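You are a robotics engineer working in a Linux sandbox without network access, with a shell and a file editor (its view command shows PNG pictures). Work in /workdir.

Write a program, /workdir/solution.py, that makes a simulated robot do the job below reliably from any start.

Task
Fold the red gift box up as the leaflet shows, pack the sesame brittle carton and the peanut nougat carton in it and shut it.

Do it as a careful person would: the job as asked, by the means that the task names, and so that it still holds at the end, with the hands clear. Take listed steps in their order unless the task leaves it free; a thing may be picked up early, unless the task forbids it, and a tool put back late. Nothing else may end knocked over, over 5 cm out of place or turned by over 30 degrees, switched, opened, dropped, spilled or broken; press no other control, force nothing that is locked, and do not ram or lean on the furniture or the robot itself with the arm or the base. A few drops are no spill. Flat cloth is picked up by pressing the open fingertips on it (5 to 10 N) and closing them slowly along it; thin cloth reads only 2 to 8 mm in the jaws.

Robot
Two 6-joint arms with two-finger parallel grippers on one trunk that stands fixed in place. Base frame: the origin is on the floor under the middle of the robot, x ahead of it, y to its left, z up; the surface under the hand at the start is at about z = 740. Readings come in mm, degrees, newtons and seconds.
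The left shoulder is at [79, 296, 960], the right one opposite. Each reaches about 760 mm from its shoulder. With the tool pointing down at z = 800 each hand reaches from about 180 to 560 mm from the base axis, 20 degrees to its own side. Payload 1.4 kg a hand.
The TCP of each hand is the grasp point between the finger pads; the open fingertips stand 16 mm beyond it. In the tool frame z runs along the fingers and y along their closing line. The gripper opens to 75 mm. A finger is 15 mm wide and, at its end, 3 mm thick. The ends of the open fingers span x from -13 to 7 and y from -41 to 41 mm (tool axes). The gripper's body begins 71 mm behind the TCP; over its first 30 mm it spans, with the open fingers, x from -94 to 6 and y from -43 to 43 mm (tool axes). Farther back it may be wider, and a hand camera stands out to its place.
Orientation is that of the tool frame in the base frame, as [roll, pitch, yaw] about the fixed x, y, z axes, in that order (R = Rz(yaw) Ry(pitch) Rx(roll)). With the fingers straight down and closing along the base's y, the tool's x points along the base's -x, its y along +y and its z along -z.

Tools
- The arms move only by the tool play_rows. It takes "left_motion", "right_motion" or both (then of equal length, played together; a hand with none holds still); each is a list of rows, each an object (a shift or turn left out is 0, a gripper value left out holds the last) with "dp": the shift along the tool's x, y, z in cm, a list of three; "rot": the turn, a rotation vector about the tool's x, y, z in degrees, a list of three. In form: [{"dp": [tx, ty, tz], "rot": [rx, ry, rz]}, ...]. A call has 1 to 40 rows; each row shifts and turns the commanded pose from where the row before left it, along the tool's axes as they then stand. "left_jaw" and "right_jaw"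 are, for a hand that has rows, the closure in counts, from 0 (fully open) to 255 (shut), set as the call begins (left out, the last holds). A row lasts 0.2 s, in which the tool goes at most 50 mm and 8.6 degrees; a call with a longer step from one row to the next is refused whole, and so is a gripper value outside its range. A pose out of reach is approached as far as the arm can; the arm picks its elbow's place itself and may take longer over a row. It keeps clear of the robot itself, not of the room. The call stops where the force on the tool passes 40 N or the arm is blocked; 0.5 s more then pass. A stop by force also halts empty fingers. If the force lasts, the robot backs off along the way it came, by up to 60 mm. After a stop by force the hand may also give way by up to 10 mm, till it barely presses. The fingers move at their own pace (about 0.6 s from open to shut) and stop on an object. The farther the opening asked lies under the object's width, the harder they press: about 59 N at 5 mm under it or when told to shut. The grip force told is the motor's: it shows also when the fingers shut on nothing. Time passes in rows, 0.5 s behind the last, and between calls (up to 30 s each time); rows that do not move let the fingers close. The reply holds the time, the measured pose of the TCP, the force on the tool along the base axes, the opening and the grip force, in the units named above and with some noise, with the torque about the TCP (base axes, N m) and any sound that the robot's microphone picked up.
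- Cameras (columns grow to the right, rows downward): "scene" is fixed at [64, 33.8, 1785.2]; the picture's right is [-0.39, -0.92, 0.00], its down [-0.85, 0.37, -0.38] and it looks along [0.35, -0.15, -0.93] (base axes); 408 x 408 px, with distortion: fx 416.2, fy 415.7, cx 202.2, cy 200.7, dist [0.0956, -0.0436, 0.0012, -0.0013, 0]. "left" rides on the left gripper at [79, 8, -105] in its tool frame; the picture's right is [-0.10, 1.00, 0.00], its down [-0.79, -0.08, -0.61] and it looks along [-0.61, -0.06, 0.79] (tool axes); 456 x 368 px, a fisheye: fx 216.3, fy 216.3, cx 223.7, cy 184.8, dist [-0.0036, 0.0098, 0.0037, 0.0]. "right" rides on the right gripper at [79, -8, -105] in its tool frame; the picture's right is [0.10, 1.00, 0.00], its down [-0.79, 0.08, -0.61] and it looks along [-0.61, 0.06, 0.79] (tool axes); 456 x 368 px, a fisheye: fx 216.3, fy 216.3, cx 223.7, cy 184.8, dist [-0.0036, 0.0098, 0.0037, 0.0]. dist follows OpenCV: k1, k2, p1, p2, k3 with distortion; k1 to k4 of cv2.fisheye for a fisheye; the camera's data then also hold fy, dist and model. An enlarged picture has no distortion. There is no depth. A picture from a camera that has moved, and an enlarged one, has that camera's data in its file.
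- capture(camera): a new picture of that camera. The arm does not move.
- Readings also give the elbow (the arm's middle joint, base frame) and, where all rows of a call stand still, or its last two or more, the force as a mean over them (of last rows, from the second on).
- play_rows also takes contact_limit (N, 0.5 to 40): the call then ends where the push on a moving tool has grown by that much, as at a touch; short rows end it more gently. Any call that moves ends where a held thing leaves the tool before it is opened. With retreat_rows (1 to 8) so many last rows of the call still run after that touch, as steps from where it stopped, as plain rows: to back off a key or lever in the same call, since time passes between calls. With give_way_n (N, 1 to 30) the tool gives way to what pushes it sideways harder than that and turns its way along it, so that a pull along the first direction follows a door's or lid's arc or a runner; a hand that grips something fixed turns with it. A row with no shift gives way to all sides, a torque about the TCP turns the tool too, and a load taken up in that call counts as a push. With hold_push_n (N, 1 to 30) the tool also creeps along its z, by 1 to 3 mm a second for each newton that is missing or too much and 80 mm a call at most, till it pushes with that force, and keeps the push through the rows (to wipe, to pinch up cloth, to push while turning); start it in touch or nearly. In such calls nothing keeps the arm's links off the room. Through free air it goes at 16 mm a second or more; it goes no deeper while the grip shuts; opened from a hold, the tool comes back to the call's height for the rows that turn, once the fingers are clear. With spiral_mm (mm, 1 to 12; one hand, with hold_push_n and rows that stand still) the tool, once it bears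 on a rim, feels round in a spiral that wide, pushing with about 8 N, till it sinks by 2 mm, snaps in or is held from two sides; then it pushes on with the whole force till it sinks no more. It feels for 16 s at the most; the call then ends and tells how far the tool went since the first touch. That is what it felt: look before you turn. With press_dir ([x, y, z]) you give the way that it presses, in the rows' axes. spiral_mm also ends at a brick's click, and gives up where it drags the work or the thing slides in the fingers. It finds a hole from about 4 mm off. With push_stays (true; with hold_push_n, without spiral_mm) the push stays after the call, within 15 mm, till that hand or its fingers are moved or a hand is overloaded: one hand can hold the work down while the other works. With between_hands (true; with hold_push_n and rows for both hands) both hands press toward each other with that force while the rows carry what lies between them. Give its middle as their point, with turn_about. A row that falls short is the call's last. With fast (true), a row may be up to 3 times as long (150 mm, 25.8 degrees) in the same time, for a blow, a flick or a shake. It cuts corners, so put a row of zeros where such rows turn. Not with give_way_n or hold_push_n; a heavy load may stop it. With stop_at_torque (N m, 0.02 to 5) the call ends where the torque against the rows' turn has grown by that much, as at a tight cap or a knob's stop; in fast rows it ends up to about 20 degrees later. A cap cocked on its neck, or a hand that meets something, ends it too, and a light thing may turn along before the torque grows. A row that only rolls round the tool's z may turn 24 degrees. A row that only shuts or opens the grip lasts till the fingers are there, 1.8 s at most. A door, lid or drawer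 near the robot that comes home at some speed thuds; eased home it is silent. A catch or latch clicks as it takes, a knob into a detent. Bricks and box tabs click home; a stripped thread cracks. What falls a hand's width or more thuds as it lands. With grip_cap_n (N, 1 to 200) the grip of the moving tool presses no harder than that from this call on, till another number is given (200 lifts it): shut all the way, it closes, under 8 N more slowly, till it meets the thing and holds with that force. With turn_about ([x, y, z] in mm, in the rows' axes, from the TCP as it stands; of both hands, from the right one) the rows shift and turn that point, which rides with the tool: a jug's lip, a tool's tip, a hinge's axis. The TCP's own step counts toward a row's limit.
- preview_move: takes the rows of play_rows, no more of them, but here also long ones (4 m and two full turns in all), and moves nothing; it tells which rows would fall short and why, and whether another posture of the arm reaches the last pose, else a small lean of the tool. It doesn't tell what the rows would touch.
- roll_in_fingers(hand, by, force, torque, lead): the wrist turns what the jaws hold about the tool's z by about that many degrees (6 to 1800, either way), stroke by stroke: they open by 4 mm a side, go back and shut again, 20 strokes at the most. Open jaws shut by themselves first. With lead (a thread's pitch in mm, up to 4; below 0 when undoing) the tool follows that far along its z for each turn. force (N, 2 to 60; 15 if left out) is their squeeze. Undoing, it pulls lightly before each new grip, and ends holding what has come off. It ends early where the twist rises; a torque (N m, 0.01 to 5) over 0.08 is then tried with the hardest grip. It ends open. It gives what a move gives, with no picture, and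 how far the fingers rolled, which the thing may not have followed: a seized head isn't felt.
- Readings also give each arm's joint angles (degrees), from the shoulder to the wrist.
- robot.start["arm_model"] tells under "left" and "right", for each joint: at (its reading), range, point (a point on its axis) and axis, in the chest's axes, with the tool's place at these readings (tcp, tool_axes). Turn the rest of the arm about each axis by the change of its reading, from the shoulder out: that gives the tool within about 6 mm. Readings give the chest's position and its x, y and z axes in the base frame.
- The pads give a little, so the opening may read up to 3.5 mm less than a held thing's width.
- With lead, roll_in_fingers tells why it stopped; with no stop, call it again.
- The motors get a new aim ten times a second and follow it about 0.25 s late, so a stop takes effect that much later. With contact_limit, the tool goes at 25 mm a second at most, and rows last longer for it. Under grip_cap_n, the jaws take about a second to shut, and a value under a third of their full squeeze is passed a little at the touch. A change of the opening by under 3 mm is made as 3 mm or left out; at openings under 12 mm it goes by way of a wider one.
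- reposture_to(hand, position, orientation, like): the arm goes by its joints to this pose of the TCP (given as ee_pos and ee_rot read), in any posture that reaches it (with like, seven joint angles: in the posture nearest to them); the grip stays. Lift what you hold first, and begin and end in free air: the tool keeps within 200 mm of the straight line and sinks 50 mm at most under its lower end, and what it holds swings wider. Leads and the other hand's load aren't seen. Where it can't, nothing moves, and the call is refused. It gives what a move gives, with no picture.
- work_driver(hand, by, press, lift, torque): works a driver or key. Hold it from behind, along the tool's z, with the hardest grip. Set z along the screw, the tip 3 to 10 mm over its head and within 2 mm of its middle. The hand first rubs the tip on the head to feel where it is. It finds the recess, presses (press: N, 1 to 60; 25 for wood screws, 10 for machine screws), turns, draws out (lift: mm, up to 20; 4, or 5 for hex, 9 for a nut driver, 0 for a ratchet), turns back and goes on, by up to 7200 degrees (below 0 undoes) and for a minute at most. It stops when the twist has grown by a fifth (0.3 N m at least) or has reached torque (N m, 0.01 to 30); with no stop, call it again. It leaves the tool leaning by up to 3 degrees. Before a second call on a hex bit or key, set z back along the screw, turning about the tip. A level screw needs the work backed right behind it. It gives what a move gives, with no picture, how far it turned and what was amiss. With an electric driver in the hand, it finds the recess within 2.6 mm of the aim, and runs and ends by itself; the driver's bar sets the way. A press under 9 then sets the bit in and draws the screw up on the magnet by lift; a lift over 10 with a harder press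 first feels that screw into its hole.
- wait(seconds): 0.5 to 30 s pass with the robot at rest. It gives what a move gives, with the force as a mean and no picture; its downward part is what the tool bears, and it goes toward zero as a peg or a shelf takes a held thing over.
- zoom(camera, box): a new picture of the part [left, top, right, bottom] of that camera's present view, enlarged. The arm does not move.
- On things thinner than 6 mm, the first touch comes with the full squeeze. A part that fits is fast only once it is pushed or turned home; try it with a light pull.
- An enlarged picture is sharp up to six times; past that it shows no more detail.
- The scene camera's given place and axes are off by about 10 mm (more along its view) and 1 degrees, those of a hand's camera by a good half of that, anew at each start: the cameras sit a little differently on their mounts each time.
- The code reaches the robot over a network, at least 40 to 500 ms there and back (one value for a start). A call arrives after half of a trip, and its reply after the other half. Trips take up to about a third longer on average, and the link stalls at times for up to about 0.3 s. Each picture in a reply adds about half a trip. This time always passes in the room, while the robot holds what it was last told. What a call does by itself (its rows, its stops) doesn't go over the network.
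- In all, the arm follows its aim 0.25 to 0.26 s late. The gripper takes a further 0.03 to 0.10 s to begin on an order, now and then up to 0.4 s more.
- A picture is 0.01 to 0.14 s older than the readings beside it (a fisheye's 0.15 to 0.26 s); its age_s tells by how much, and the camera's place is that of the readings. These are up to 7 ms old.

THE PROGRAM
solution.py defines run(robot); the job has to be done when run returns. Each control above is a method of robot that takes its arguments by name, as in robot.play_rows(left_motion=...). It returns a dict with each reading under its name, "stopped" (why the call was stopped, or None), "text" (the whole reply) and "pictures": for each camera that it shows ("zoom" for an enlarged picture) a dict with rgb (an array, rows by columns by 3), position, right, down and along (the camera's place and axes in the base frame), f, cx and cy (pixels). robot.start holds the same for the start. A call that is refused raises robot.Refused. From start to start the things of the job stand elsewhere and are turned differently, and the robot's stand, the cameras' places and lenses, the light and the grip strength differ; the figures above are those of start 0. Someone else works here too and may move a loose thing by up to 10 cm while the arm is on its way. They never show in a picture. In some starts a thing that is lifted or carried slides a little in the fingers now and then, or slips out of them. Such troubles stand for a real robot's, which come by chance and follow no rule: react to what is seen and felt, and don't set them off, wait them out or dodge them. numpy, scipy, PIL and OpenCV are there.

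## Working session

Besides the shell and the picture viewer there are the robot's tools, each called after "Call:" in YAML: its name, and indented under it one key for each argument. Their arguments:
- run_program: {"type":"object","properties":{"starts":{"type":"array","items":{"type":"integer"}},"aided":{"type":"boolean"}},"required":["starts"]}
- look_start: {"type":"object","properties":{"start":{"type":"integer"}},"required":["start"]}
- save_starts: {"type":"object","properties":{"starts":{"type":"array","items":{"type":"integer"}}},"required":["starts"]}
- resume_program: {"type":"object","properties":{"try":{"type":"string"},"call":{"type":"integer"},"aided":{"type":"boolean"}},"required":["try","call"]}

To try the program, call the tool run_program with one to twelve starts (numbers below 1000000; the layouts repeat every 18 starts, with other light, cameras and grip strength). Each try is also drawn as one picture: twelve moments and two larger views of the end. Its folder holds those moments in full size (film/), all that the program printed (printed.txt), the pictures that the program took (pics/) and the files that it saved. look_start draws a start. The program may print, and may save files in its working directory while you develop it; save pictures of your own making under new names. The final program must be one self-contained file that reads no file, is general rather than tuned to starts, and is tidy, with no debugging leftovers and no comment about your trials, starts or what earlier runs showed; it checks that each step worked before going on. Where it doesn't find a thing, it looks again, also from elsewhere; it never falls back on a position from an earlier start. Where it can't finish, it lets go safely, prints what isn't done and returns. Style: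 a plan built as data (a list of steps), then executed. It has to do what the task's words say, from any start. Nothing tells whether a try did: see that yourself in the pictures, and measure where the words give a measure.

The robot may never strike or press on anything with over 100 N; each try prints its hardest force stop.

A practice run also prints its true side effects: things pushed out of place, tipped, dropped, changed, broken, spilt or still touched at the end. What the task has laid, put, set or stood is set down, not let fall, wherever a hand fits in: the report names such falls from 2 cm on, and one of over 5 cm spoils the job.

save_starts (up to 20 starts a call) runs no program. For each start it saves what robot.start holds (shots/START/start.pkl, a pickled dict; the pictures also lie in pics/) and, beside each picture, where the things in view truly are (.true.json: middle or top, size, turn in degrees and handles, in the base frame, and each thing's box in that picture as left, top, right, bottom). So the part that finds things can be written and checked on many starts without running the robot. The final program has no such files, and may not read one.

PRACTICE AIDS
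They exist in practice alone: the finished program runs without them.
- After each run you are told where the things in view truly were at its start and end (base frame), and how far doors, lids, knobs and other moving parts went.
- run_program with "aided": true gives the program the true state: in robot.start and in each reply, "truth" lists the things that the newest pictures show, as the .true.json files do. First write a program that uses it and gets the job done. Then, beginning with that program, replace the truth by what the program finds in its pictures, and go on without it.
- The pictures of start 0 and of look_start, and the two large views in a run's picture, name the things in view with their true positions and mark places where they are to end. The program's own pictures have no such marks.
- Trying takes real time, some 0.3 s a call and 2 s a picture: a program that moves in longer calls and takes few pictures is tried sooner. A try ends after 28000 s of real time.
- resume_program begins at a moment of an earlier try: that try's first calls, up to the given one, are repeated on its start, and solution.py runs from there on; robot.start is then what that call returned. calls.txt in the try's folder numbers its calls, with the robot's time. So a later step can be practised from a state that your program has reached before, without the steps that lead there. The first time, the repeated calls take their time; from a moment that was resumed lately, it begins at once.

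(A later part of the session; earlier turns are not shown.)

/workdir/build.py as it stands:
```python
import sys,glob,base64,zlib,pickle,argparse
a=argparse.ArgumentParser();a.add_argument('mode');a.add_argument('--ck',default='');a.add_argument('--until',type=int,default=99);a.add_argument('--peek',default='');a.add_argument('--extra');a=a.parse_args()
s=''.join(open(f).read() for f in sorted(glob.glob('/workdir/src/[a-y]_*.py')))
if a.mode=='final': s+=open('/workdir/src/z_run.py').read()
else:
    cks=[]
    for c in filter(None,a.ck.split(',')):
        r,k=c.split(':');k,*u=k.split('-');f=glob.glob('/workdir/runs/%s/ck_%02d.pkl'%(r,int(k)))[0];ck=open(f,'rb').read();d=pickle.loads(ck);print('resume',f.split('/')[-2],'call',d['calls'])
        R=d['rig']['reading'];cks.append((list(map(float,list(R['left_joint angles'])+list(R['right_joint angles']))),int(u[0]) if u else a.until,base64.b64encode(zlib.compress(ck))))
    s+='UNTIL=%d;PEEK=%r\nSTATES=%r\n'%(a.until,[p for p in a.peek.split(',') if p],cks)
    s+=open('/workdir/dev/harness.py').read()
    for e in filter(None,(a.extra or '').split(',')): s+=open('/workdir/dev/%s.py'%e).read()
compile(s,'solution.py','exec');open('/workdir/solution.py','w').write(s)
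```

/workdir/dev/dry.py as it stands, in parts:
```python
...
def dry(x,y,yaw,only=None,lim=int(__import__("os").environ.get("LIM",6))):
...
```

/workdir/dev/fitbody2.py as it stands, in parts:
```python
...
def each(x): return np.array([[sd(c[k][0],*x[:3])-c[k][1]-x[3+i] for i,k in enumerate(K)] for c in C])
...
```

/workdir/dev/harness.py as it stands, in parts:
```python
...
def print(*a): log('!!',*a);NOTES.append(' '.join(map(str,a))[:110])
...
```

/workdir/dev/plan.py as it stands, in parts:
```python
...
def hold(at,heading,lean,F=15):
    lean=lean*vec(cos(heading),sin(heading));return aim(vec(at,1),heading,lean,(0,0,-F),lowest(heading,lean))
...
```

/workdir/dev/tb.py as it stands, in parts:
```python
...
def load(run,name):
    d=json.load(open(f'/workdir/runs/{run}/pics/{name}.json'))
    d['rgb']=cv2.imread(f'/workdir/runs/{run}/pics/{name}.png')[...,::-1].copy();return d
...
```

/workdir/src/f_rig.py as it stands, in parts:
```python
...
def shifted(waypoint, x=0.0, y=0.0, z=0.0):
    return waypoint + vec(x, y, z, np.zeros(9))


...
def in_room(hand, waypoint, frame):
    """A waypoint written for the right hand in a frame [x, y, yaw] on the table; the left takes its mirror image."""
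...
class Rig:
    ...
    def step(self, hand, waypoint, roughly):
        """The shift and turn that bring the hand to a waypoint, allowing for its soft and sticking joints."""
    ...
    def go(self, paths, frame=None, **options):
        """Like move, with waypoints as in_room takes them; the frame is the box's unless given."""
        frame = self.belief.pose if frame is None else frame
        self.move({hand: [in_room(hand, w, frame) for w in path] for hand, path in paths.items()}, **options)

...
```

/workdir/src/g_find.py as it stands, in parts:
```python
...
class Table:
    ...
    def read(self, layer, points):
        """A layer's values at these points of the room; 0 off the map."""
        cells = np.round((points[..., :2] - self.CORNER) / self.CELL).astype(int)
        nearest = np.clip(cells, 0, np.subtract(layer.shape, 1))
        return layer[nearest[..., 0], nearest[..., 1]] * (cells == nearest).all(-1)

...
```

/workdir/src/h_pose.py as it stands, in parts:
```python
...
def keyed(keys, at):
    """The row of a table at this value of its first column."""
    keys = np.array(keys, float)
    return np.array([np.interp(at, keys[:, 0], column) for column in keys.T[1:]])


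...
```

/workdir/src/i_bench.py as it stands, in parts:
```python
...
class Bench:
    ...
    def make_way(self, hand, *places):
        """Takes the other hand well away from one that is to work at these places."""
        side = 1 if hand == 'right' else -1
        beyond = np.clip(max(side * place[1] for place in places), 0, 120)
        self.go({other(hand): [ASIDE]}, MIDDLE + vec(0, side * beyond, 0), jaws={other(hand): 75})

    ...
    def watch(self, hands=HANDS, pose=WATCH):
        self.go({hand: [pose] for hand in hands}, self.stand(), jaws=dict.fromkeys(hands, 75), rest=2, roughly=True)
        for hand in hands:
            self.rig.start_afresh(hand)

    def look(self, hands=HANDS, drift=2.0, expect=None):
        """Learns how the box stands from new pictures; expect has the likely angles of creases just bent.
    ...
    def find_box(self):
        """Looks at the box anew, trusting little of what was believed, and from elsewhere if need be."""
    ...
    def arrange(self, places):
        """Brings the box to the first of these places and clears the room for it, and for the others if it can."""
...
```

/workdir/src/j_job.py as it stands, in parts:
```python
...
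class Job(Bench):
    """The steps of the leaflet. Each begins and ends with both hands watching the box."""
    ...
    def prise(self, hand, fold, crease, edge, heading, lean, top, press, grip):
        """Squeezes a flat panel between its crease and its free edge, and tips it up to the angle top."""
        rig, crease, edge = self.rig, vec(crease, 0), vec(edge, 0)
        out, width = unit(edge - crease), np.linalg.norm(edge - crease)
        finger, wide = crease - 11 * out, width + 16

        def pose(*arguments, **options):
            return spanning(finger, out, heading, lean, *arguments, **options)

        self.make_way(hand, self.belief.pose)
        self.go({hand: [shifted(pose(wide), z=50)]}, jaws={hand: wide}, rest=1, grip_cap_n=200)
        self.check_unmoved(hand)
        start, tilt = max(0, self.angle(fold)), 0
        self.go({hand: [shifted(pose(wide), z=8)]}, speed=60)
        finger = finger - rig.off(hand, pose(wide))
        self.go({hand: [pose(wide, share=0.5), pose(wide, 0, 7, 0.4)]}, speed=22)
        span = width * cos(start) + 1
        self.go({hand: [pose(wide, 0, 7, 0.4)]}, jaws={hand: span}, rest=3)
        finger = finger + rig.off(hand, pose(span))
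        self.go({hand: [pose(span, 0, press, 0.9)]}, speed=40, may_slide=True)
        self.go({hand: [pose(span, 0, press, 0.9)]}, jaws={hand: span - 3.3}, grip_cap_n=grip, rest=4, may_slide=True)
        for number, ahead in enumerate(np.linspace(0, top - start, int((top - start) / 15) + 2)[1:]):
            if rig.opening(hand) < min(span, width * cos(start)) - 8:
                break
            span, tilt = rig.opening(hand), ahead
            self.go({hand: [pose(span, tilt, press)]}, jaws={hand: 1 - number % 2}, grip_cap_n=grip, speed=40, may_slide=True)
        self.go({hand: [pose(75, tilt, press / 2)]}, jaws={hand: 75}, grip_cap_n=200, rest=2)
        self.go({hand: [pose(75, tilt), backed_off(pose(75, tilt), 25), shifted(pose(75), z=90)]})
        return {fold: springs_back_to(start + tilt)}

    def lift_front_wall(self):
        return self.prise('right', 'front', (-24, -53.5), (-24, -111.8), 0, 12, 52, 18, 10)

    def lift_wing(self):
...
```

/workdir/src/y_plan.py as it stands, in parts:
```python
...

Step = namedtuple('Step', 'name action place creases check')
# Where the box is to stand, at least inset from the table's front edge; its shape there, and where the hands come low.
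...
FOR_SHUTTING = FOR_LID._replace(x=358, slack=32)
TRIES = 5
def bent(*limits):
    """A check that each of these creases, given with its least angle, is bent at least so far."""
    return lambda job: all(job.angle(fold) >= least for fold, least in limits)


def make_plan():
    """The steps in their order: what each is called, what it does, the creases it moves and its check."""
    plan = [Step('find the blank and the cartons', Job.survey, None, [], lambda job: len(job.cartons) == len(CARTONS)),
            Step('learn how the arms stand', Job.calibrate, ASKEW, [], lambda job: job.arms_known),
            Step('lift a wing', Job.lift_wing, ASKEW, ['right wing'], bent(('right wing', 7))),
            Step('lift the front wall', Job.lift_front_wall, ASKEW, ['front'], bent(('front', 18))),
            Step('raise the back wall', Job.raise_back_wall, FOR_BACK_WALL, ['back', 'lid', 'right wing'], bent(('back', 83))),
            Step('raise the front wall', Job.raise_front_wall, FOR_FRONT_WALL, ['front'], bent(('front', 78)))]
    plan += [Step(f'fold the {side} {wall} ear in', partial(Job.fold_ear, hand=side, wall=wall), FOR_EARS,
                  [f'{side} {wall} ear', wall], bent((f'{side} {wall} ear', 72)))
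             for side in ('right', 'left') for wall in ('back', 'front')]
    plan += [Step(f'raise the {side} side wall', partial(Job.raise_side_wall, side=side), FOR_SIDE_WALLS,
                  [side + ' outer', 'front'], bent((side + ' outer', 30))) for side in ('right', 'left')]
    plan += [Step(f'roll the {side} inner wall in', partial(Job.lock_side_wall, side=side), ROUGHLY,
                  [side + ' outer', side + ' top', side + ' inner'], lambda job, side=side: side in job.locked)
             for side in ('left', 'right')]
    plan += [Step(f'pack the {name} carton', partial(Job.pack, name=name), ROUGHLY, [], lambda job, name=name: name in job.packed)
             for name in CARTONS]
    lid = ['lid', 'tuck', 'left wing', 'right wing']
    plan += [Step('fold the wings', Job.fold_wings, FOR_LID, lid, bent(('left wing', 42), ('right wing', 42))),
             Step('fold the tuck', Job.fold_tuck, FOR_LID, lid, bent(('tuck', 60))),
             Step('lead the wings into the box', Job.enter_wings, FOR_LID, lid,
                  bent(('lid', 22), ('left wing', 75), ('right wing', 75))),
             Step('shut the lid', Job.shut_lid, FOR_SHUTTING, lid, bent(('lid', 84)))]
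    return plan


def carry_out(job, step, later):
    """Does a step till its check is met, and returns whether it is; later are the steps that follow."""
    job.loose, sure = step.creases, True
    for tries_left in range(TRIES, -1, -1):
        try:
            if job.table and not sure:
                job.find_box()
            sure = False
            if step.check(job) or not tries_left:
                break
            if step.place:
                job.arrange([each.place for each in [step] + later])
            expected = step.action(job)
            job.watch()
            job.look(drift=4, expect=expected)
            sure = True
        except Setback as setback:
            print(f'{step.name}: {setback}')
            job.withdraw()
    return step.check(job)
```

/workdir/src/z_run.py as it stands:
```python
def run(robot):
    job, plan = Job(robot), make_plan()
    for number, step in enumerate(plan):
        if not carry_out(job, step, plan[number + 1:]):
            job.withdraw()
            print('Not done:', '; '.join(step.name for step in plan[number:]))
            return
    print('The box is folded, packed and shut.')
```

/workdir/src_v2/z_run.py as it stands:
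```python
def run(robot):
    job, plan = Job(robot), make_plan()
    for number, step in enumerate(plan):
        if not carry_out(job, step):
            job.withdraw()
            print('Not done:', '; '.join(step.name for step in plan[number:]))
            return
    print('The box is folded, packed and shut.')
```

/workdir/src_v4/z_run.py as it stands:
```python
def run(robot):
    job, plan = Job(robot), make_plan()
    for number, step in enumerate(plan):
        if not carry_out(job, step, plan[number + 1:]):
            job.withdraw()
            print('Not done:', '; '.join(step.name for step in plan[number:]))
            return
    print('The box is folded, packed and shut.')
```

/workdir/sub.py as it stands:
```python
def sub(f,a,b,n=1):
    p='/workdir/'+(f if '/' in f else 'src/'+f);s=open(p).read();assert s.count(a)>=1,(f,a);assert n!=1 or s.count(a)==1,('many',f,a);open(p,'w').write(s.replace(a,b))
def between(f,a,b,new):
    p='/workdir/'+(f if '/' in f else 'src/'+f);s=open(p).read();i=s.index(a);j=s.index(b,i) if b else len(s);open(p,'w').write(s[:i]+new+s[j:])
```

```bash
cd /workdir && cat dev/ot.py | head -20; cat > dev/dry4.py <<'E'
__name__='x';exec(open('/workdir/dev/dry.py').read())
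cx,lean,press=map(float,sys.argv[1].split(','))
Job.lift_front_wall=lambda s:s.prise('right','front',(cx,-53.5),(cx,-111.8),0,lean,52,press,10)
print('VARIANT',cx,lean,press)
for a in sys.argv[2].split('/'): dry(*map(float,a.split(',')),only=['lift the f'],lim=20)
E
for v in -24,12,18 -50,12,18 -24,4,18 -50,4,18 -60,6,18 -45,0,18; do (python3 dev/dry4.py $v 285,0,-128/297,-24,-128/297,24,-128/370,24,-128/385,-24,-128 | sed -E 's/(; )?[lr] (tip|finger)\/[a-z ]+=-?[0-9]+@[a-z_]+:[0-9]+//g' | grep -v === > /tmp/v$v.txt) & done; wait; cat /tmp/v-*.txt; sed -n 1,60p src/b_blank.py | grep -n "front" 
```

```text
import glob,json,pickle,sys,time
sys.path.insert(0,'/workdir')
from mont import mont
exec(''.join(open(f).read() for f in sorted(glob.glob('/workdir/src/[a-y]_*.py'))))
np.set_printoptions(precision=2,suppress=True,linewidth=200)
def load(f):
    j=json.load(open(f[:-3]+'json'));j['rgb']=cv2.imread(f)[...,::-1].copy();return j
VARIANT -24.0 12.0 18.0
lift the front wall 91 | r BODY=-31@prise:1670(cam); r 70-LAG=-1@prise:1676
lift the front wall 91 | r BODY=-20@prise:1670(cam); r 70-LAG=3@prise:1676
lift the front wall 91 | r BODY=-20@prise:1670(cam); r 70-LAG=-7@prise:1676
lift the front wall 91 | hands=-3@prise:1678(finger-j5); r 70-LAG=-14@prise:1676
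lift the front wall 91 | r 70-LAG=-7@prise:1676
VARIANT -24.0 4.0 18.0
lift the front wall 91 | r BODY=-15@prise:1670(cam); hands=-3@prise:1678(finger-j5); r 70-LAG=1@prise:1676
lift the front wall 91 | r BODY=-4@prise:1670(cam); r 70-LAG=4@prise:1676; hands=16@prise:1678(finger-j5)
lift the front wall 91 | r BODY=-3@prise:1670(cam); hands=-6@prise:1678(finger-j5); r 70-LAG=-5@prise:1676
lift the front wall 91 | hands=-26@prise:1678(finger-j5); r ELBOW-35=-10@prise:1678; r 70-LAG=-14@prise:1676; r J4=6@prise:1678
lift the front wall 91 | r 70-LAG=-8@prise:1676; r ELBOW-35=2@prise:1678; r J4=6@prise:1678; hands=6@prise:1678(finger-j5)
VARIANT -45.0 0.0 18.0
lift the front wall 92 | r BODY=2@prise:1671(cam); hands=-24@prise:1678(finger-j5); r 70-LAG=-7@prise:1676
lift the front wall 92 | r BODY=13@prise:1671(cam); hands=-3@prise:1678(finger-j5); r 70-LAG=-5@prise:1676
lift the front wall 92 | r BODY=14@prise:1671(cam); hands=-27@prise:1678(finger-j5); r J4=14@prise:1678; r ELBOW-35=11@prise:1678; r 70-LAG=-13@prise:1676
lift the front wall SETBACK the right hand cannot reach [359.  90. 742. 232.  35. -29.]
lift the front wall SETBACK the right hand cannot reach [388.  31. 758. 232.  39. -31.]
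VARIANT -50.0 12.0 18.0
lift the front wall 92 | r BODY=-16@prise:1671(cam); hands=3@prise:1661(finger-j5); r 70-LAG=-9@prise:1676
lift the front wall 92 | r BODY=-5@prise:1671(cam); r 70-LAG=-5@prise:1676
lift the front wall 92 | r BODY=-4@prise:1671(cam); hands=2@prise:1661(finger-j5); r 70-LAG=-15@prise:1676
lift the front wall 92 | hands=-11@prise:1661(finger-j5); r ELBOW-35=8@prise:1678; r 70-LAG=-24@prise:1676
lift the front wall 92 | hands=19@watch:1238(finger-j5); r 70-LAG=-16@prise:1676; r ELBOW-35=13@prise:1678
VARIANT -50.0 4.0 18.0
lift the front wall 92 | r BODY=0@prise:1671(cam); hands=-21@prise:1678(finger-j5); r 70-LAG=-8@prise:1676
lift the front wall 92 | r BODY=12@prise:1671(cam); hands=-0@prise:1661(finger-j5); r 70-LAG=-5@prise:1676
lift the front wall 92 | r BODY=12@prise:1671(cam); hands=-25@prise:1678(finger-j5); r ELBOW-35=16@prise:1678; r 70-LAG=-14@prise:1676
lift the front wall SETBACK the right hand cannot reach [362.  94. 742. 230.  37. -34.]
lift the front wall 93 | hands=1@prise:1678(finger-j5); r ELBOW-35=-21@prise:1676; r 70-LAG=-16@prise:1676; r J4=0@prise:1676
VARIANT -60.0 6.0 18.0
lift the front wall 92 | r BODY=2@prise:1671(cam); hands=-24@prise:1678(finger-j5); r 70-LAG=-10@prise:1676
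lift the front wall 92 | r BODY=13@prise:1671(cam); hands=-4@prise:1661(finger-j5); r 70-LAG=-7@prise:1676
lift the front wall 92 | r BODY=14@prise:1671(cam); hands=-26@prise:1678(finger-j5); r ELBOW-35=16@prise:1678; r 70-LAG=-17@prise:1676
lift the front wall SETBACK the right hand cannot reach [368. 102. 742. 229.  35. -36.]
lift the front wall 93 | hands=1@prise:1678(finger-j5); r ELBOW-35=-22@prise:1676; r 70-LAG=-18@prise:1676; r J4=0@prise:1678
19:              'front': ('floor', (0, -53.5), (-1, 0), rect(-76, 76, -111.8, -53.5)),
28:        panels[side + ' front ear'] = ('front', (s * 76, 0), axis, mirrored(ear, s, -1))
```

```bash
cd /workdir && n=$(grep -n "STEP 18" runs/080_start400019/log.txt | cut -d: -f1); tail -n +$n runs/080_start400019/log.txt | grep -E "look|!!|STEP|END" | cut -c1-190 | head -40; grep -h -A14 "STEP 18" runs/079_*/log.txt runs/078_*/log.txt | grep "look" | cut -c1-170 | head -30; ls runs/080_start400019/film | head -20
```

```text
 529  994 STEP 18 lead the wings into the box
 538 1020   look  lr 0.85 [349.1  -1.5 271.5] (350 -1 -89) lid=37 tuck=70/72
 547 1033   look  lr 0.85 [381.1  37.5 279.2] (383 38 -81) lid=32 tuck=70/71 lw=86/83 rw=76/83*
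 547 1033 STEP 19 shut the lid
 568 1067   look  lr 0.93 [310.4  28.9 279.5] (313 30 -81) lid=14/13 tuck=95/92 lw=86/61* rt=89/97* ri=89/83* rw=77/61*
 577 1080   look arrange:1528 lr 0.92 [359.9  -0.5 269.5] (361 0 -91) lid=15 tuck=95/92 lw=58/62 rt=89/97* ri=89/83* rw=76/62*
 577 1080 !! again shut the lid
 598 1115   look  lr 0.83 [294.9   8.3 269.7] (297 8 -91) lid=4/2 tuck=96/97 lt=89/97* li=89/83* lw=56/55 rt=89/97* ri=89/83* rw=76/57*
 611 1132   look arrange:1528 lr 0.93 [350.8  -1.3 270.1] (353 0 -90) tuck=95/94 lt=89/97* li=89/83* lw=56/55 rt=89/97* ri=89/83* rw=75/62*
 611 1132 !! again shut the lid
 632 1168   look  lr 0.82 [286.4   4.7 270.4] (289 4 -90) lid=5/3 tuck=98/97 lt=89/97* li=89/83* lw=56/50* rt=89/97* ri=89/83* rw=75/57*
 645 1184   look arrange:1528 lr 0.90 [350.3  -0.9 271.1] (353 0 -90) lid=2 tuck=97 lt=89/97* li=89/83* lw=56/50* rt=89/97* ri=89/83* rw=73/57*
 645 1184 !! again shut the lid
 666 1221   look  lr 0.85 [274.6   5.7 272.1] (277 6 -88) tuck=98/98 lt=89/97* li=89/83* lw=55/50* rt=89/97* ri=89/82* rw=73/50*
 679 1238   look arrange:1528 lr 0.90 [352.4  -0.7 270.7] (354 0 -89) tuck=98 lt=89/97* li=89/83* lw=54/50 rt=89/97* ri=89/83* rw=73/50*
 679 1238 !! again shut the lid
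 700 1273   look  lr 0.83 [284.2   5.1 271.1] (287 5 -89) tuck=97/98 lt=89/97* li=89/83* lw=54/50 rt=89/97* ri=89/82* rw=73/50*
 700 1273 END False 19
 486  944   look  lr 0.91 [347.2  -1.9 271.2] (333 -4 -89) lid=40 tuck=69/72 lw=90/87
 557 1040   look  lr 0.91 [354.5   3.4 271.4] (372 0 -89) lid=42 tuck=73/75 lw=91/87 rw=93/87*
 551 1015   look  lr 0.92 [356.9  -6.1 274.9] (349 -3 -86) lid=40 tuck=71/73 lw=90/87 rw=91/87
 598 1128   look  lr 0.92 [349.   -7.1 269.7] (345 -8 -91) lid=40 tuck=72/74 lw=92/87
 537 1148   look  lr 0.90 [348.5 -14.  270.2] (349 -12 -90) lid=40 tuck=70/72 lw=91/87 rw=90/87
 530 1072   look arrange:1522 lr 0.90 [358.2  -1.9 269.9] (357 0 -90) lid=-14 tuck=69 lw=57/55 rw=49/49
 545 1018   look arrange:1522 lr 0.89 [359.   -3.1 270. ] (365 1 -89) lid=-14 tuck=69 lw=57/53 rw=50/49
 527 1167   look  lr 0.90 [350.4  -0.  270.9] (352 2 -89) lid=40 tuck=70/74 rw=90/87
 575 1203   look  lr 0.91 [348.9  -4.1 272.7] (359 -4 -87) lid=42 tuck=70/72 lw=91/87
 580 1187   look  lr 0.88 [352.3  -3.6 273.1] (346 -5 -87) lid=42 tuck=68/71 lw=93/87* rw=93/87*
 551 1040   look  lr 0.87 [349.7  -3.1 270.2] (356 0 -90) lid=36 tuck=71/72 lw=90/86 rw=84/86
 582 1063   look  lr 0.95 [355.8  -2.2 270.7] (359 -1 -89) lid=41 tuck=70/72 lw=92/87* rw=91/87
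 602 1144   look  lr 0.87 [349.5 -10.2 269.1] (359 -11 -92) lid=41 tuck=69/71 rw=91/87
 500  927   look  lr 0.94 [350.7  -3.1 270.4] (336 -4 -90) lid=41 tuck=71/74
 550 1101   look  lr 0.95 [354.4  -2.6 269.9] (362 1 -90) lid=41 tuck=70/71 lw=90/87 rw=86/87
 576 1066   look arrange:1505 lr 0.88 [358.9  -1.4 269.6] (360 4 -89) lid=-14 tuck=70 lw=55/53 rw=49/50
 541 1049   look  lr 0.90 [350.7  -7.7 268.1] (353 -4 -91) lid=38 tuck=73/74
 516 1012   look arrange:1505 lr 0.89 [357.3  -2.6 269.5] (353 -2 -90) lid=-12 tuck=70 lw=55/53 rw=49/50
00_0s.png
01_41s.png
02_93s.png
03_132s.png
04_189s.png
05_272s.png
06_455s.png
07_634s.png
08_786s.png
09_920s.png
10_1142s.png
11_1274s.png
```

```bash
cd /workdir && sed -n 1,75p src/b_blank.py; cat dev/shove.py; grep -n "def match_box" -A42 src/g_find.py
```

```text
# ---------------------------------------------------------------- the blank

CARD = 1.6


def blank_panels():
    """name: (parent, point on its crease, axis of its crease, outline), on the flat blank."""
    def rect(x0, x1, y0, y1):
        return [(x0, y0), (x1, y0), (x1, y1), (x0, y1)]

    def mirrored(points, sx, sy=1):
        return [(sx * x, sy * y) for x, y in points]

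    ear = [(76, 55.9), (121, 55.9), (124.9, 59.8), (124.9, 94), (100.4, 108.3), (76, 110)]
    wing = [(70, 113.2), (77, 114.2), (86, 118), (94.4, 124.2), (103, 133.2), (119.7, 157.5), (119.7, 194), (70, 211.8)]
    tuck = [(66, 216.4), (66, 247.5), (64.2, 255.6), (59.3, 262.8), (52.3, 267.6), (44, 269.3)]
    inner = [(141, -51.2), (197, -48.2), (197, 48.2), (141, 51.2)]
    panels = {'floor': (None, None, None, rect(-78, 78, -53.5, 53.5)),
              'front': ('floor', (0, -53.5), (-1, 0), rect(-76, 76, -111.8, -53.5)),
              'back': ('floor', (0, 53.5), (1, 0), rect(-76, 76, 53.5, 111.6)),
              'lid': ('back', (0, 111.6), (1, 0), rect(-70.3, 70.3, 111.6, 216.4)),
              'tuck': ('lid', (0, 216.4), (1, 0), tuck + mirrored(tuck[::-1], -1))}
    for side, s in (('left', -1), ('right', 1)):
        axis = (0, -s)
        panels[side + ' outer'] = ('floor', (s * 78, 0), axis, mirrored(rect(78, 136.2, -54.3, 54.3), s))
        panels[side + ' top'] = (side + ' outer', (s * 136.2, 0), axis, mirrored(rect(136.2, 141, -51.3, 51.3), s))
        panels[side + ' inner'] = (side + ' top', (s * 141, 0), axis, mirrored(inner, s))
        panels[side + ' front ear'] = ('front', (s * 76, 0), axis, mirrored(ear, s, -1))
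        panels[side + ' back ear'] = ('back', (s * 76, 0), axis, mirrored(ear, s))
        panels[side + ' wing'] = ('lid', (s * 70, 0), axis, mirrored(wing, s))
    return panels


def anticlockwise(points):
    p = np.array(points, float)
    q = np.roll(p, -1, 0)
    return p if (p[:, 0] * q[:, 1] - p[:, 1] * q[:, 0]).sum() > 0 else p[::-1]


def within(outline, points):
    """Which points lie within a convex outline that runs anticlockwise."""
    side = np.roll(outline, -1, 0) - outline
    out = np.c_[side[:, 1], -side[:, 0]]
    return (points @ out.T - (outline * out).sum(1)).max(1) <= 0


PANELS = blank_panels()
NAMES = list(PANELS)
FOLDS = NAMES[1:]
FOLD_RANGES = np.array([{'lid': (-70, 100), 'ear': (-35, 110), 'outer': (-12, 94), 'top': (-8, 96)}.get(fold.split()[-1], (-12, 110))
                        for fold in FOLDS])
OUTLINES = [anticlockwise(PANELS[name][3]) for name in NAMES]


def carried_by():
    """1 where the panel (row) moves with the fold (column)."""
    table = np.zeros((len(NAMES), len(FOLDS)))
    for row, name in enumerate(NAMES):
        while name != 'floor':
            table[row, FOLDS.index(name)] = 1
            name = PANELS[name][0]
    return table


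def edge_samples(gap=4.0):
    """Rows of panel number, place and direction along all straight edges of the blank."""
    rows = []
    for i, outline in enumerate(OUTLINES):
        for a, b in zip(outline, np.roll(outline, -1, 0)):
            length, d = np.linalg.norm(b - a), unit(b - a)
            count = max(1, int((length - 3) / gap))
            for u in (np.arange(count) + 0.5) / count:
                p = a + d * (1.5 + u * (length - 3))
                notch = NAMES[i] == 'front' and p[1] < -111 and abs(p[0]) < 13
                tab = abs(p[0]) > 196 and 16 < abs(p[1]) < 41

def _sh(job):
    goal=job.belief.pose+vec(35,-30 if job.belief.pose[1]>0 else 40,8);job.shove(goal);job.belief.mean[Belief.BOX]=goal;job.watch();job.look(drift=10)
AFTER={'lead the wings into the box':_sh}
62:def match_box(belief, shots, drift):
63-    """Brings the believed box onto the red in these shots; returns the share of its outline that then fits."""
64-    belief.put_in_room(shots)
65-    silhouette = Silhouette(shots, 'box')
66-    expected = belief.mean[belief.BLANK].copy()
67-    spread = vec(drift, drift, drift / 2.5, np.sqrt(np.diag(belief.cov)[belief.ANGLES]))
68-    doubtful = np.flatnonzero(spread[3:] > 4) + 3
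69-
70-    def score(state):
71-        surprise = np.log1p(((state - expected) / spread) ** 2).sum()
72-        surprise += 5 * np.abs(state[3:] - np.clip(state[3:], *FOLD_RANGES.T)).sum()
73-        return silhouette.score(Shape(state[3:]).rings(), state[:3]) - 40 * surprise
74-
75-    steps = np.zeros(len(expected))
76-    steps[:3], steps[doubtful] = (6, 6, 3), 8
77-    state = climb(score, expected, steps, 2)[1]
78-    for i in doubtful:
79-        trials = [vec(state[:i], angle, state[i + 1:]) for angle in range(*FOLD_RANGES[i - 3], 8)]
80-        state = max([state] + trials, key=score)
81-    for pair in combinations(np.flatnonzero(spread[3:] > 15), 2):
82-        if CARRIED[pair[1] + 1, pair[0]]:
83-            trials = np.tile(state, (100, 1))
84-            trials[:, np.add(pair, 3)] = list(product(*(np.linspace(*FOLD_RANGES[i], 10) for i in pair)))
85-            state = max((climb(score, trial, steps * (spread > 15), 2) for trial in [state] + sorted(trials, key=score)[-3:]),
86-                        key=lambda found: found[0])[1]
87-    belief.mean[belief.BLANK] = climb(score, state, steps, 4)[1]
88-    belief.loosen(max(drift, np.linalg.norm(belief.pose - expected[:3]) / 3))
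89-    return np.mean([belief.fit(shot) for shot in shots])
90-
91-
92-class Table:
93-    """A map of the table top: where it is, where it is free, and from where to where it is clear ahead."""
94-    CELL = 4.0
95-    CORNER = np.array([40.0, -560.0])
96-
97-    def __init__(self, shots):
98-        cells = np.moveaxis(np.indices((185, 280)), 0, -1)
99-        points = np.dstack([self.CORNER + cells * self.CELL, np.full(cells.shape[:2], TABLE)])
100-        bare, covered, other = np.zeros((3, *cells.shape[:2]), 'u1')
101-        for shot in shots:
102-            pixels, colours = shot.project(points), shot.colours
103-            seen, plain = shot.shows(pixels), sample((colours['table'] | colours['box']).astype('u1'), pixels)
104-            bare += seen & plain
```

```bash
cd /workdir && cp -r src src_v5 && python3 - <<'E'
from sub import *
sub('j_job.py',"""        self.make_way(hand, self.belief.pose)
        self.go({hand: [shifted(pose(wide), z=50)]}""","""        self.make_way(hand, in_room(hand, pose(wide), self.belief.pose))
        self.go({hand: [shifted(pose(wide), z=50)]}""")
sub('j_job.py',"""        return self.prise('right', 'front', (-24, -53.5), (-24, -111.8), 0, 12, 52, 18, 10)
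""","""        \"\"\"With the box near the robot, the hand goes farther along the wall and leans less, to keep off the trunk.\"\"\"
        x, lean = keyed([(288, -52, 5), (322, -24, 12)], self.belief.pose[0])
        return self.prise('right', 'front', (x, -53.5), (x, -111.8), 0, lean, 52, 18, 10)
""")
sub('y_plan.py',"""Step = namedtuple('Step', 'name action place creases check')""","""Step = namedtuple('Step', 'name action place creases check needs', defaults=[None])""")
sub('y_plan.py','''"""The steps in their order: what each is called, what it does, the creases it moves and its check."""''','''"""The steps in their order: name, action, the box's place, the creases moved, the check, and a step that must still hold."""''')
sub('y_plan.py',"""                  bent(('lid', 22), ('left wing', 75), ('right wing', 75))),
             Step('shut the lid', Job.shut_lid, FOR_SHUTTING, lid, bent(('lid', 84)))]
    return plan
""","""                  bent(('lid', 28), ('left wing', 75), ('right wing', 75)))]
    return plan + [Step('shut the lid', Job.shut_lid, FOR_SHUTTING, lid, bent(('lid', 84)), needs=plan[-1])]
""")
between('y_plan.py',"    job.loose, sure = step.creases, True\n","        except Setback as setback:","""    sure = True
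    for tries_left in range(TRIES, -1, -1):
        try:
            if job.table and not sure:
                job.find_box()
            sure = False
            if step.check(job) or not tries_left or step.needs and not carry_out(job, step.needs, later):
                break
            job.loose = step.creases
            if step.place:
                job.arrange([each.place for each in [step] + later])
            expected = step.action(job)
            job.watch()
            job.look(drift=4, expect=expected)
            sure = step.check(job)
""")
E
cat sub.py; tail -28 src/y_plan.py
for p in 285,0,-128 297,-24,-128 297,24,-128 310,24,-128 322,-24,-128 370,24,-128 385,-24,-128 385,24,-123; do LIM=20 bash dev/dry2.sh $p "lift" > /tmp/d_$p.txt & done; wait; cat /tmp/d_*.txt; rm /tmp/d_*.txt; for s in runs/080_start800044/ck_03.pkl runs/080_start400019/ck_19.pkl; do python3 -c "import pickle;print(pickle.load(open('$s','rb'))['calls'])"; done; grep -h "look check_unmoved" runs/07[6-9]*/log.txt | awk '$8 ~ /23[0-9]/' | head -0; for f in runs/07[89]*/log.txt runs/080*/log.txt; do grep -A8 "STEP 3 " $f | grep -m1 "look check_unm" | awk -v f=$f '{print f,$7,$8,$9,$10}'; done | sort -k2 | head -12
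```

```text
def sub(f,a,b,n=1):
    p='/workdir/'+(f if '/' in f else 'src/'+f);s=open(p).read();assert s.count(a)>=1,(f,a);assert n!=1 or s.count(a)==1,('many',f,a);open(p,'w').write(s.replace(a,b))
def between(f,a,b,new):
    p='/workdir/'+(f if '/' in f else 'src/'+f);s=open(p).read();i=s.index(a);j=s.index(b,i) if b else len(s);open(p,'w').write(s[:i]+new+s[j:])
             Step('lead the wings into the box', Job.enter_wings, FOR_LID, lid,
                  bent(('lid', 28), ('left wing', 75), ('right wing', 75)))]
    return plan + [Step('shut the lid', Job.shut_lid, FOR_SHUTTING, lid, bent(('lid', 84)), needs=plan[-1])]


def carry_out(job, step, later):
    """Does a step till its check is met, and returns whether it is; later are the steps that follow."""
    sure = True
    for tries_left in range(TRIES, -1, -1):
        try:
            if job.table and not sure:
                job.find_box()
            sure = False
            if step.check(job) or not tries_left or step.needs and not carry_out(job, step.needs, later):
                break
            job.loose = step.creases
            if step.place:
                job.arrange([each.place for each in [step] + later])
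            expected = step.action(job)
            job.watch()
            job.look(drift=4, expect=expected)
            sure = step.check(job)
        except Setback as setback:
            print(f'{step.name}: {setback}')
            job.withdraw()
    return step.check(job)


=== box 285.0 0.0 -128.0
lift a wing 107 | r BODY=12@prise:1661(cam); r J3=14@lift_wing:1687; r 70-LAG=9@prise:1671; r J4=18@prise:1678
lift the front wall 92 | r BODY=-1@prise:1671(cam); r 70-LAG=-9@prise:1676
=== box 297.0 -24.0 -128.0
lift a wing 107 | r J3=15@lift_wing:1687; r BODY=12@prise:1661(cam); r 70-LAG=6@prise:1671
lift the front wall 92 | r BODY=2@prise:1671(cam); r 70-LAG=-4@prise:1676
=== box 297.0 24.0 -128.0
lift a wing 107 | r J3=18@lift_wing:1687; r BODY=12@prise:1661(cam); r 70-LAG=8@prise:1671; r J4=12@prise:1678
lift the front wall 92 | r BODY=3@prise:1671(cam); r 70-LAG=-13@prise:1676
=== box 310.0 24.0 -128.0
lift a wing 107 | r J3=20@lift_wing:1687; r BODY=16@prise:1661(cam); r 70-LAG=5@prise:1671; r J4=11@prise:1678
lift the front wall 91 | r BODY=3@prise:1670(cam); r 70-LAG=-9@prise:1676
=== box 322.0 -24.0 -128.0
lift a wing 107 | r J3=19@lift_wing:1687; r 70-LAG=2@prise:1671
lift the front wall 91 | r BODY=3@prise:1670(cam); r 70-LAG=1@prise:1676
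=== box 370.0 24.0 -128.0
lift a wing 107 | r 70-LAG=-5@prise:1671; r J4=2@prise:1678; r ELBOW-35=11@prise:1677
lift the front wall 91 | r 70-LAG=-14@prise:1676
=== box 385.0 -24.0 -128.0
lift a wing 107 | r 70-LAG=-8@prise:1671; r J4=13@prise:1678
lift the front wall 91 | r 70-LAG=-7@prise:1676
=== box 385.0 24.0 -123.0
lift a wing 103 | r 70-LAG=-12@prise:1671; r J4=0@prise:1678; r ELBOW-35=-3@prise:1677
lift the front wall 91 | r 70-LAG=-14@prise:1676; r ELBOW-35=8@prise:1678; r J4=19@prise:1678
190
538
runs/080_start800044/log.txt [299.9 -23.9 232.4] (308
runs/080_start500023/log.txt [322.6 -3.6 235.5] (337
runs/078_start21/log.txt [324.6 -9.1 233.9] (331
runs/080_start654321/log.txt [325.3 -12.1 235. ]
runs/079_start37/log.txt [325.8 1.6 234.3] (341
runs/078_start26/log.txt [354.7 -11.6 236. ]
runs/080_start777777/log.txt [370.1 -11. 233.3] (376
runs/079_start49/log.txt [371.1 -23.4 235.2] (379
runs/079_start51/log.txt [371.4 -19.7 233.8] (376
runs/080_start200007/log.txt [372.2 -23.6 234. ]
runs/079_start45/log.txt [372.2 -6.1 232.8] (377
runs/079_start41/log.txt [373.2 -21.3 231.1] (374
```

```bash
cd /workdir && python3 build.py dev --ck 080_start800044:3-5,080_start400019:19 --extra shove && cat >> solution.py <<'E'
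_restore=restore
def restore(robot):
    job,k=_restore(robot)
    if k==19: _sh(job);_sh(job)
    return job,k
E
```

```text
resume 080_start800044 call 190
resume 080_start400019 call 538
```

Call:
resume_program:
  try: "080_start800044"
  call: 190
  aided: true

```text
start 800044: the program ran to its end; ended at 674 s after 190 calls; force stops 0; side effects: none; picture: runs/081_start800044/film.png
truly, at the start (base frame, mm): red gift box middle [307.0, -94.0, 741.0], turned -55.0 degrees; sesame brittle carton middle [457.0, 134.0, 750.0], turned -90.0 degrees; red gift box inside top [311.0, -92.0, 742.0], turned -55.0 degrees; peanut nougat carton middle [363.0, 185.0, 749.0], turned -85.0 degrees; red gift box right outer wall middle [369.0, -182.0, 741.0], turned to -0.0 degrees (shut 90.0, open 0.0); red gift box right wall top middle [387.0, -208.0, 741.0], turned to -0.0 degrees (shut 90.0, open 0.0); red gift box right back ear middle [430.0, -130.0, 741.0], turned to -0.0 degrees (shut 90.0, open 0.0); red gift box right inner wall middle [404.0, -233.0, 741.0], turned to -0.0 degrees (shut 90.0, open 0.0); red gift box right front ear middle [298.0, -222.0, 741.0], turned to -0.0 degrees (shut 90.0, open 0.0); red gift box back wall middle [375.0, -47.0, 741.0], turned to -0.0 degrees (shut 90.0, open 0.0); red gift box front wall middle [240.0, -141.0, 741.0], turned to -0.0 degrees (shut 90.0, open 0.0); red gift box right lid wing middle [495.0, -75.0, 741.0], turned to 0.0 degrees (shut 90.0, open 0.0); red gift box lid middle [442.0, -1.0, 741.0], turned to -0.0 degrees (shut 90.0, open 0.0); red gift box left lid wing middle [391.0, 75.0, 741.0], turned to 0.0 degrees (shut 90.0, open 0.0); red gift box left outer wall middle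 [246.0, -6.0, 741.0], turned to 0.0 degrees (shut 90.0, open 0.0); red gift box left back ear middle [317.0, 34.0, 741.0], turned to 0.0 degrees (shut 90.0, open 0.0)
truly, at the end (base frame, mm): red gift box middle [274.0, -8.0, 741.0], turned -94.0 degrees; sesame brittle carton middle [500.0, 252.0, 749.0], turned 0.0 degrees; red gift box inside top [278.0, -8.0, 742.0], turned -94.0 degrees; peanut nougat carton middle [354.0, 299.0, 749.0], turned 1.0 degrees; red gift box right lid wing middle [336.0, -103.0, 852.0], turned to 22.3 degrees (shut 90.0, open 0.0); red gift box left lid wing middle [357.0, 78.0, 850.0], turned to 0.1 degrees (shut 90.0, open 0.0); red gift box right inner wall middle [262.0, -177.0, 741.0], turned to 0.3 degrees (shut 90.0, open 0.0); red gift box right wall top middle [264.0, -147.0, 741.0], turned to 0.3 degrees (shut 90.0, open 0.0); red gift box left inner wall middle [286.0, 161.0, 741.0], turned to 0.1 degrees (shut 90.0, open 0.0); red gift box left wall top middle [283.0, 130.0, 741.0], turned to -0.1 degrees (shut 90.0, open 0.0); red gift box right back ear middle [324.0, -111.0, 768.0], turned to -1.2 degrees (shut 90.0, open 0.0); red gift box right outer wall middle [266.0, -115.0, 741.0], turned to 0.0 degrees (shut 90.0, open 0.0); red gift box right front ear middle [187.0, -102.0, 750.0], turned to 0.3 degrees (shut 90.0, open 0.0); red gift box left back ear middle [338.0, 87.0, 768.0], turned to -1.2 degrees (shut 90.0, open 0.0); red gift box left front ear middle [202.0, 97.0, 751.0], turned to 1.0 degrees (shut 90.0, open 0.0); red gift box left outer wall middle [281.0, 99.0, 741.0], turned to -0.0 degrees (shut 90.0, open 0.0)
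truly, parts that move: red gift box right outer wall turns from 90 (shut) to 0 (open) degrees: -0 at the start, -1.3 to 0.3 on the way, 0 at the end; red gift box right wall top turns from 90 (shut) to 0 (open) degrees: -0 at the start, -0.2 to 0.3 on the way, 0.3 at the end; red gift box right back ear turns from 90 (shut) to 0 (open) degrees: -0 at the start, -10.2 to 0.5 on the way, -1.2 at the end; red gift box right inner wall turns from 90 (shut) to 0 (open) degrees: -0 at the start, -0 to 0.3 on the way, 0.3 at the end; red gift box right front ear turns from 90 (shut) to 0 (open) degrees: -0 at the start, -0 to 0.4 on the way, 0.3 at the end; red gift box back wall turns from 90 (shut) to 0 (open) degrees: -0 at the start, -0.3 to 98 on the way, 97.5 at the end; red gift box front wall turns from 90 (shut) to 0 (open) degrees: -0 at the start, -0 to 39.2 on the way, 20 at the end; red gift box right lid wing turns from 90 (shut) to 0 (open) degrees: 0 at the start, 0 to 44.7 on the way, 22.3 at the end
FAILED step 4 t=673 real=327 raise the back wall: a move fell short (out of reach) | again 4 | raise the back wall: a move fell short (out of reach) | again 4 | raise the back wall: a move fell short (out of reach) | again 4 | raise the back wall: a move fell short (out of reach) | again 4 | raise the back wall: a move fell short (out of reach)
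```

Call:
resume_program:
  try: "080_start400019"
  call: 538
  aided: true

```text
start 400019: the program ran to its end; ended at 1212 s after 122 calls; force stops 0; side effects: none; picture: runs/082_start400019/film.png
truly, at the start (base frame, mm): red gift box middle [349.0, -107.0, 741.0], turned -79.0 degrees; sesame brittle carton middle [383.0, 131.0, 750.0], turned -133.0 degrees; red gift box inside top [353.0, -106.0, 742.0], turned -79.0 degrees; peanut nougat carton middle [559.0, 123.0, 749.0], turned 86.0 degrees; red gift box right outer wall middle [371.0, -212.0, 741.0], turned to -0.0 degrees (shut 90.0, open 0.0); red gift box right wall top middle [377.0, -243.0, 741.0], turned to -0.0 degrees (shut 90.0, open 0.0); red gift box right front ear middle [290.0, -220.0, 741.0], turned to -0.0 degrees (shut 90.0, open 0.0); purple lead middle [372.0, 450.0, 742.0]; red gift box right inner wall middle [383.0, -273.0, 741.0], turned to -0.0 degrees (shut 90.0, open 0.0); red gift box right back ear middle [448.0, -188.0, 741.0], turned to 0.0 degrees (shut 90.0, open 0.0); red gift box front wall middle [269.0, -123.0, 741.0], turned to -0.0 degrees (shut 90.0, open 0.0); red gift box back wall middle [430.0, -90.0, 741.0], turned to 0.0 degrees (shut 90.0, open 0.0); purple flat plug middle [491.0, 472.0, 745.0], turned -90.0 degrees; purple round plug middle [492.0, 428.0, 746.0], turned -90.0 degrees; green lead middle [372.0, 340.0, 742.0]; red gift box right lid wing middle [529.0, -164.0, 741.0], turned to 0.0 degrees (shut 90.0, open 0.0)
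truly, at the end (base frame, mm): red gift box left wall top middle [353.0, 78.0, 799.0], turned to 96.6 degrees (shut 90.0, open 0.0); red gift box right wall top middle [346.0, -75.0, 799.0], turned to 96.7 degrees (shut 90.0, open 0.0); red gift box left outer wall middle [353.0, 80.0, 770.0], turned to 89.6 degrees (shut 90.0, open 0.0); red gift box right outer wall middle [346.0, -77.0, 770.0], turned to 89.6 degrees (shut 90.0, open 0.0); red gift box left inner wall middle [353.0, 75.0, 770.0], turned to 83.4 degrees (shut 90.0, open 0.0); red gift box right inner wall middle [346.0, -72.0, 770.0], turned to 83.5 degrees (shut 90.0, open 0.0); red gift box lid middle [349.0, 2.0, 797.0], turned to 91.2 degrees (shut 90.0, open 0.0); red gift box front wall middle [296.0, 4.0, 770.0], turned to 89.4 degrees (shut 90.0, open 0.0); green lead middle [372.0, 340.0, 742.0]; green flat plug middle [491.0, 362.0, 745.0], turned -90.0 degrees; purple lead middle [372.0, 450.0, 742.0]; price ticket middle [386.0, -540.0, 768.0], turned -90.0 degrees; ticket rest middle [385.0, -540.0, 749.0], turned -90.0 degrees
truly, parts that move: red gift box right outer wall turns from 90 (shut) to 0 (open) degrees: -0 at the start, -2.5 to 90.5 on the way, 89.6 at the end; red gift box right wall top turns from 90 (shut) to 0 (open) degrees: -0 at the start, -0.4 to 102.8 on the way, 96.7 at the end; red gift box right front ear turns from 90 (shut) to 0 (open) degrees: -0 at the start, -7.1 to 160.6 on the way, 89.5 at the end; red gift box right inner wall turns from 90 (shut) to 0 (open) degrees: -0 at the start, -0 to 104.2 on the way, 83.5 at the end; red gift box right back ear turns from 90 (shut) to 0 (open) degrees: 0 at the start, -47.5 to 164.1 on the way, 89.5 at the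 end; red gift box front wall turns from 90 (shut) to 0 (open) degrees: -0 at the start, -0 to 144.5 on the way, 89.4 at the end; red gift box back wall turns from 90 (shut) to 0 (open) degrees: 0 at the start, -0.2 to 92.1 on the way, 91.1 at the end; red gift box right lid wing turns from 90 (shut) to 0 (open) degrees: 0 at the start, 0 to 107.7 on the way, 88 at the end
OK step 19 t=1212 real=143 again 19 | again 19
```

```bash
cd /workdir && grep -E "STEP|!!|look|reach" runs/081_start800044/log.txt | cut -c1-330 | head -30; echo; grep -E "STEP|!!|look" runs/082_start400019/log.txt | cut -c1-150; for f in runs/07[5-9]*/log.txt runs/080*/log.txt; do a=$(grep -m1 "table" $f | awk '{print $4,$5}'); b=$(grep -A40 "STEP 4 " $f | grep -m1 "look check_unm" | awk '{print $7,$8,$9}'); echo $f $a $b; done | awk '$3<575'
```

```text
 190    0 STEP 3 lift the front wall
 193  353   look check_unmoved:1276<prise:1662 r 1.00 [300.1 -24.5 232.4] (308 -24 -128) rw=10
 209  382   look  lr 0.99 [298.1 -23.2 232.3] (307 -23 -128) front=20/20 rw=10/11
 209  382 STEP 4 raise the back wall
 212  387   look drag:1563<arrange:1525 lr 0.97 [299.1 -23.8 232.3] (307 -23 -128) front=20/20 rw=10
 221  402   look arrange:1528 lr 0.99 [271.7 -16.6 265.5] (281 -16 -94) front=20/20 rw=11
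 225  414   look check_unmoved:1276<pinch_flat_wing:1701 r 0.91 [272.8 -17.4 265.5] (281 -16 -94) front=20 rw=11/11
 242  452   mv bend:1644<raise_back_wall:1726  r[ 92 -20  70] d[5 4 5] F[ 3 -1  9] o1.2 g53  ["right hand out of reach, approached as far as the arm can: row 1 (row 1: the arm would meet the robot's body; short by 7.0 mm and 2.0 degrees)"]
 244  454 !! raise the back wall: a move fell short (out of reach)
 255  469   look find_box:1286 lr 0.97 [269.9 -17.4 265.1] (279 -17 -95) front=20 back=77 lid=-17 rw=21/22
 258  473   look drag:1563<arrange:1525 lr 0.96 [271.5 -17.6 265.1] (279 -17 -95) front=20 back=76 lid=-16 rw=21/22
 267  486   look arrange:1528 lr 0.95 [268.4  -8.7 267.2] (278 -8 -93) front=21 back=73 lid=-18 rw=21/22
 267  486 !! again raise the back wall
 270  494   look check_unmoved:1276<raise_back_wall:1718 r 0.94 [269.2  -9.3 267.2] (278 -8 -93) front=21 back=73 lid=-18 rw=21/22
 282  516   mv bend:1644<raise_back_wall:1726  r[ 92 -20  70] d[-2  5  6] F[ 7 -3 11] o1.2 g53  ["right hand out of reach, approached as far as the arm can: row 2 (row 2: the arm would meet the robot's body; short by 8.0 mm and 2.0 degrees)"]
 284  518 !! raise the back wall: a move fell short (out of reach)
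 295  533   look find_box:1286 lr 0.98 [268.6  -8.2 267. ] (277 -8 -93) front=20 back=81 lid=-12 rw=22/22
 295  533 !! again raise the back wall
 298  540   look check_unmoved:1276<raise_back_wall:1718 r 0.99 [268.7  -8.5 267.1] (277 -8 -93) front=20 back=81 lid=-11 rw=21/22
 310  562   mv bend:1644<raise_back_wall:1726  r[ 92 -20  70] d[-2  5  6] F[ 7 -4 12] o1.2 g53  ["right hand out of reach, approached as far as the arm can: row 2 (row 2: the arm would meet the robot's body; short by 7.0 mm and 2.0 degrees)"]
 312  564 !! raise the back wall: a move fell short (out of reach)
 323  579   look find_box:1286 lr 0.98 [266.9  -8.2 266.5] (276 -8 -93) front=20 back=81 lid=-10 rw=22/22
 323  579 !! again raise the back wall
 326  587   look check_unmoved:1276<raise_back_wall:1718 r 0.98 [267.1  -8.4 266.6] (276 -8 -93) front=20 back=81 lid=-9 rw=21/22
 338  608   mv bend:1644<raise_back_wall:1726  r[ 92 -20  70] d[-1  7  8] F[3 1 5] o1.2 g53  ["right hand out of reach, approached as far as the arm can: row 2 (row 2: the arm would meet the robot's body; short by 9.0 mm and 3.0 degrees)"]
 340  611 !! raise the back wall: a move fell short (out of reach)
 351  626   look find_box:1286 lr 0.98 [266.2  -8.2 266.3] (275 -8 -94) front=20 back=81 lid=-6 rw=22/22
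 351  626 !! again raise the back wall
 354  633   look check_unmoved:1276<raise_back_wall:1718 r 0.99 [265.9  -9.  266.3] (275 -8 -94) front=20 back=81 lid=-6 rw=21/22
 367  656   mv bend:1644<raise_back_wall:1726  r[ 92 -20  70] d[-2  9 11] F[1 1 4] o1.2 g53  ["right hand out of reach, approached as far as the arm can: row 1 (row 1: the arm would meet the robot's body; short by 7.0 mm and 2.0 degrees)"]

 547 1033   look  lr 0.85 [380.   37.1 279.3] (381 38 -81) lid=32 tuck=70/72 lw=88/83 rw=84/83
 556 1046   look  lr 0.95 [414.9   7.5 287. ] (417 8 -73) lid=29 tuck=71/72 lw=88/83* rw=84/83
 556 1046 STEP 19 shut the lid
 565 1059   look arrange:1528 lr 0.91 [364.6   8.3 270.4] (366 9 -90) lid=24 tuck=71/72 lw=89/72* rw=83/72*
 586 1094   look  lr 0.83 [299.7  17.8 270.9] (302 18 -89) lid=3/1 tuck=93/94 lt=89/97* li=89/83* lw=89/60* rt=89/97* rw=83/60*
 591 1097   look find_box:1286 lr 0.93 [300.6  17.9 271.1] (302 18 -89) lid=4 tuck=94/94 lt=89/97* li=89/83* lw=56/60 rt=89/97* ri=89/83* rw=61/60
 604 1114   look arrange:1528 lr 0.93 [358.6   0.9 270.3] (360 1 -90) lid=3 tuck=94/94 lt=89/97* li=89/83* lw=58/60 rt=89/97* ri=89/83* rw=61/60
 613 1139   look  lr 0.92 [357.6   0.8 270.2] (359 2 -90) lid=43 tuck=91/94 lt=89/97* li=89/83* lw=91/87 rt=89/97* ri=89/83*
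 613 1139 !! again shut the lid
 634 1175   look  lr 0.90 [346.6   0.2 267.5] (349 1 -93) lid=76 tuck=95 lt=89/97* li=89/83* lw=92/88 rt=89/97* ri=89/84*
 639 1178   look find_box:1286 lr 0.97 [347.8  -1.1 267.2] (349 1 -93) lid=76 tuck=95 lt=89/97* li=89/83* lw=97/88* rt=89/97* ri=89/84* rw=96/88*
 639 1178 !! again shut the lid
 660 1212   look  lr 0.93 [346.7   0.9 267.5] (349 2 -93) lt=89/97* li=89/83* lw=101/88* rt=89/97* ri=89/84* rw=100/88*
runs/075_start11/log.txt
runs/075_start16/log.txt 132.0 568.8
runs/076_start6/log.txt
runs/077_start17/log.txt
runs/080_start800044/log.txt 132.0 552.0
```

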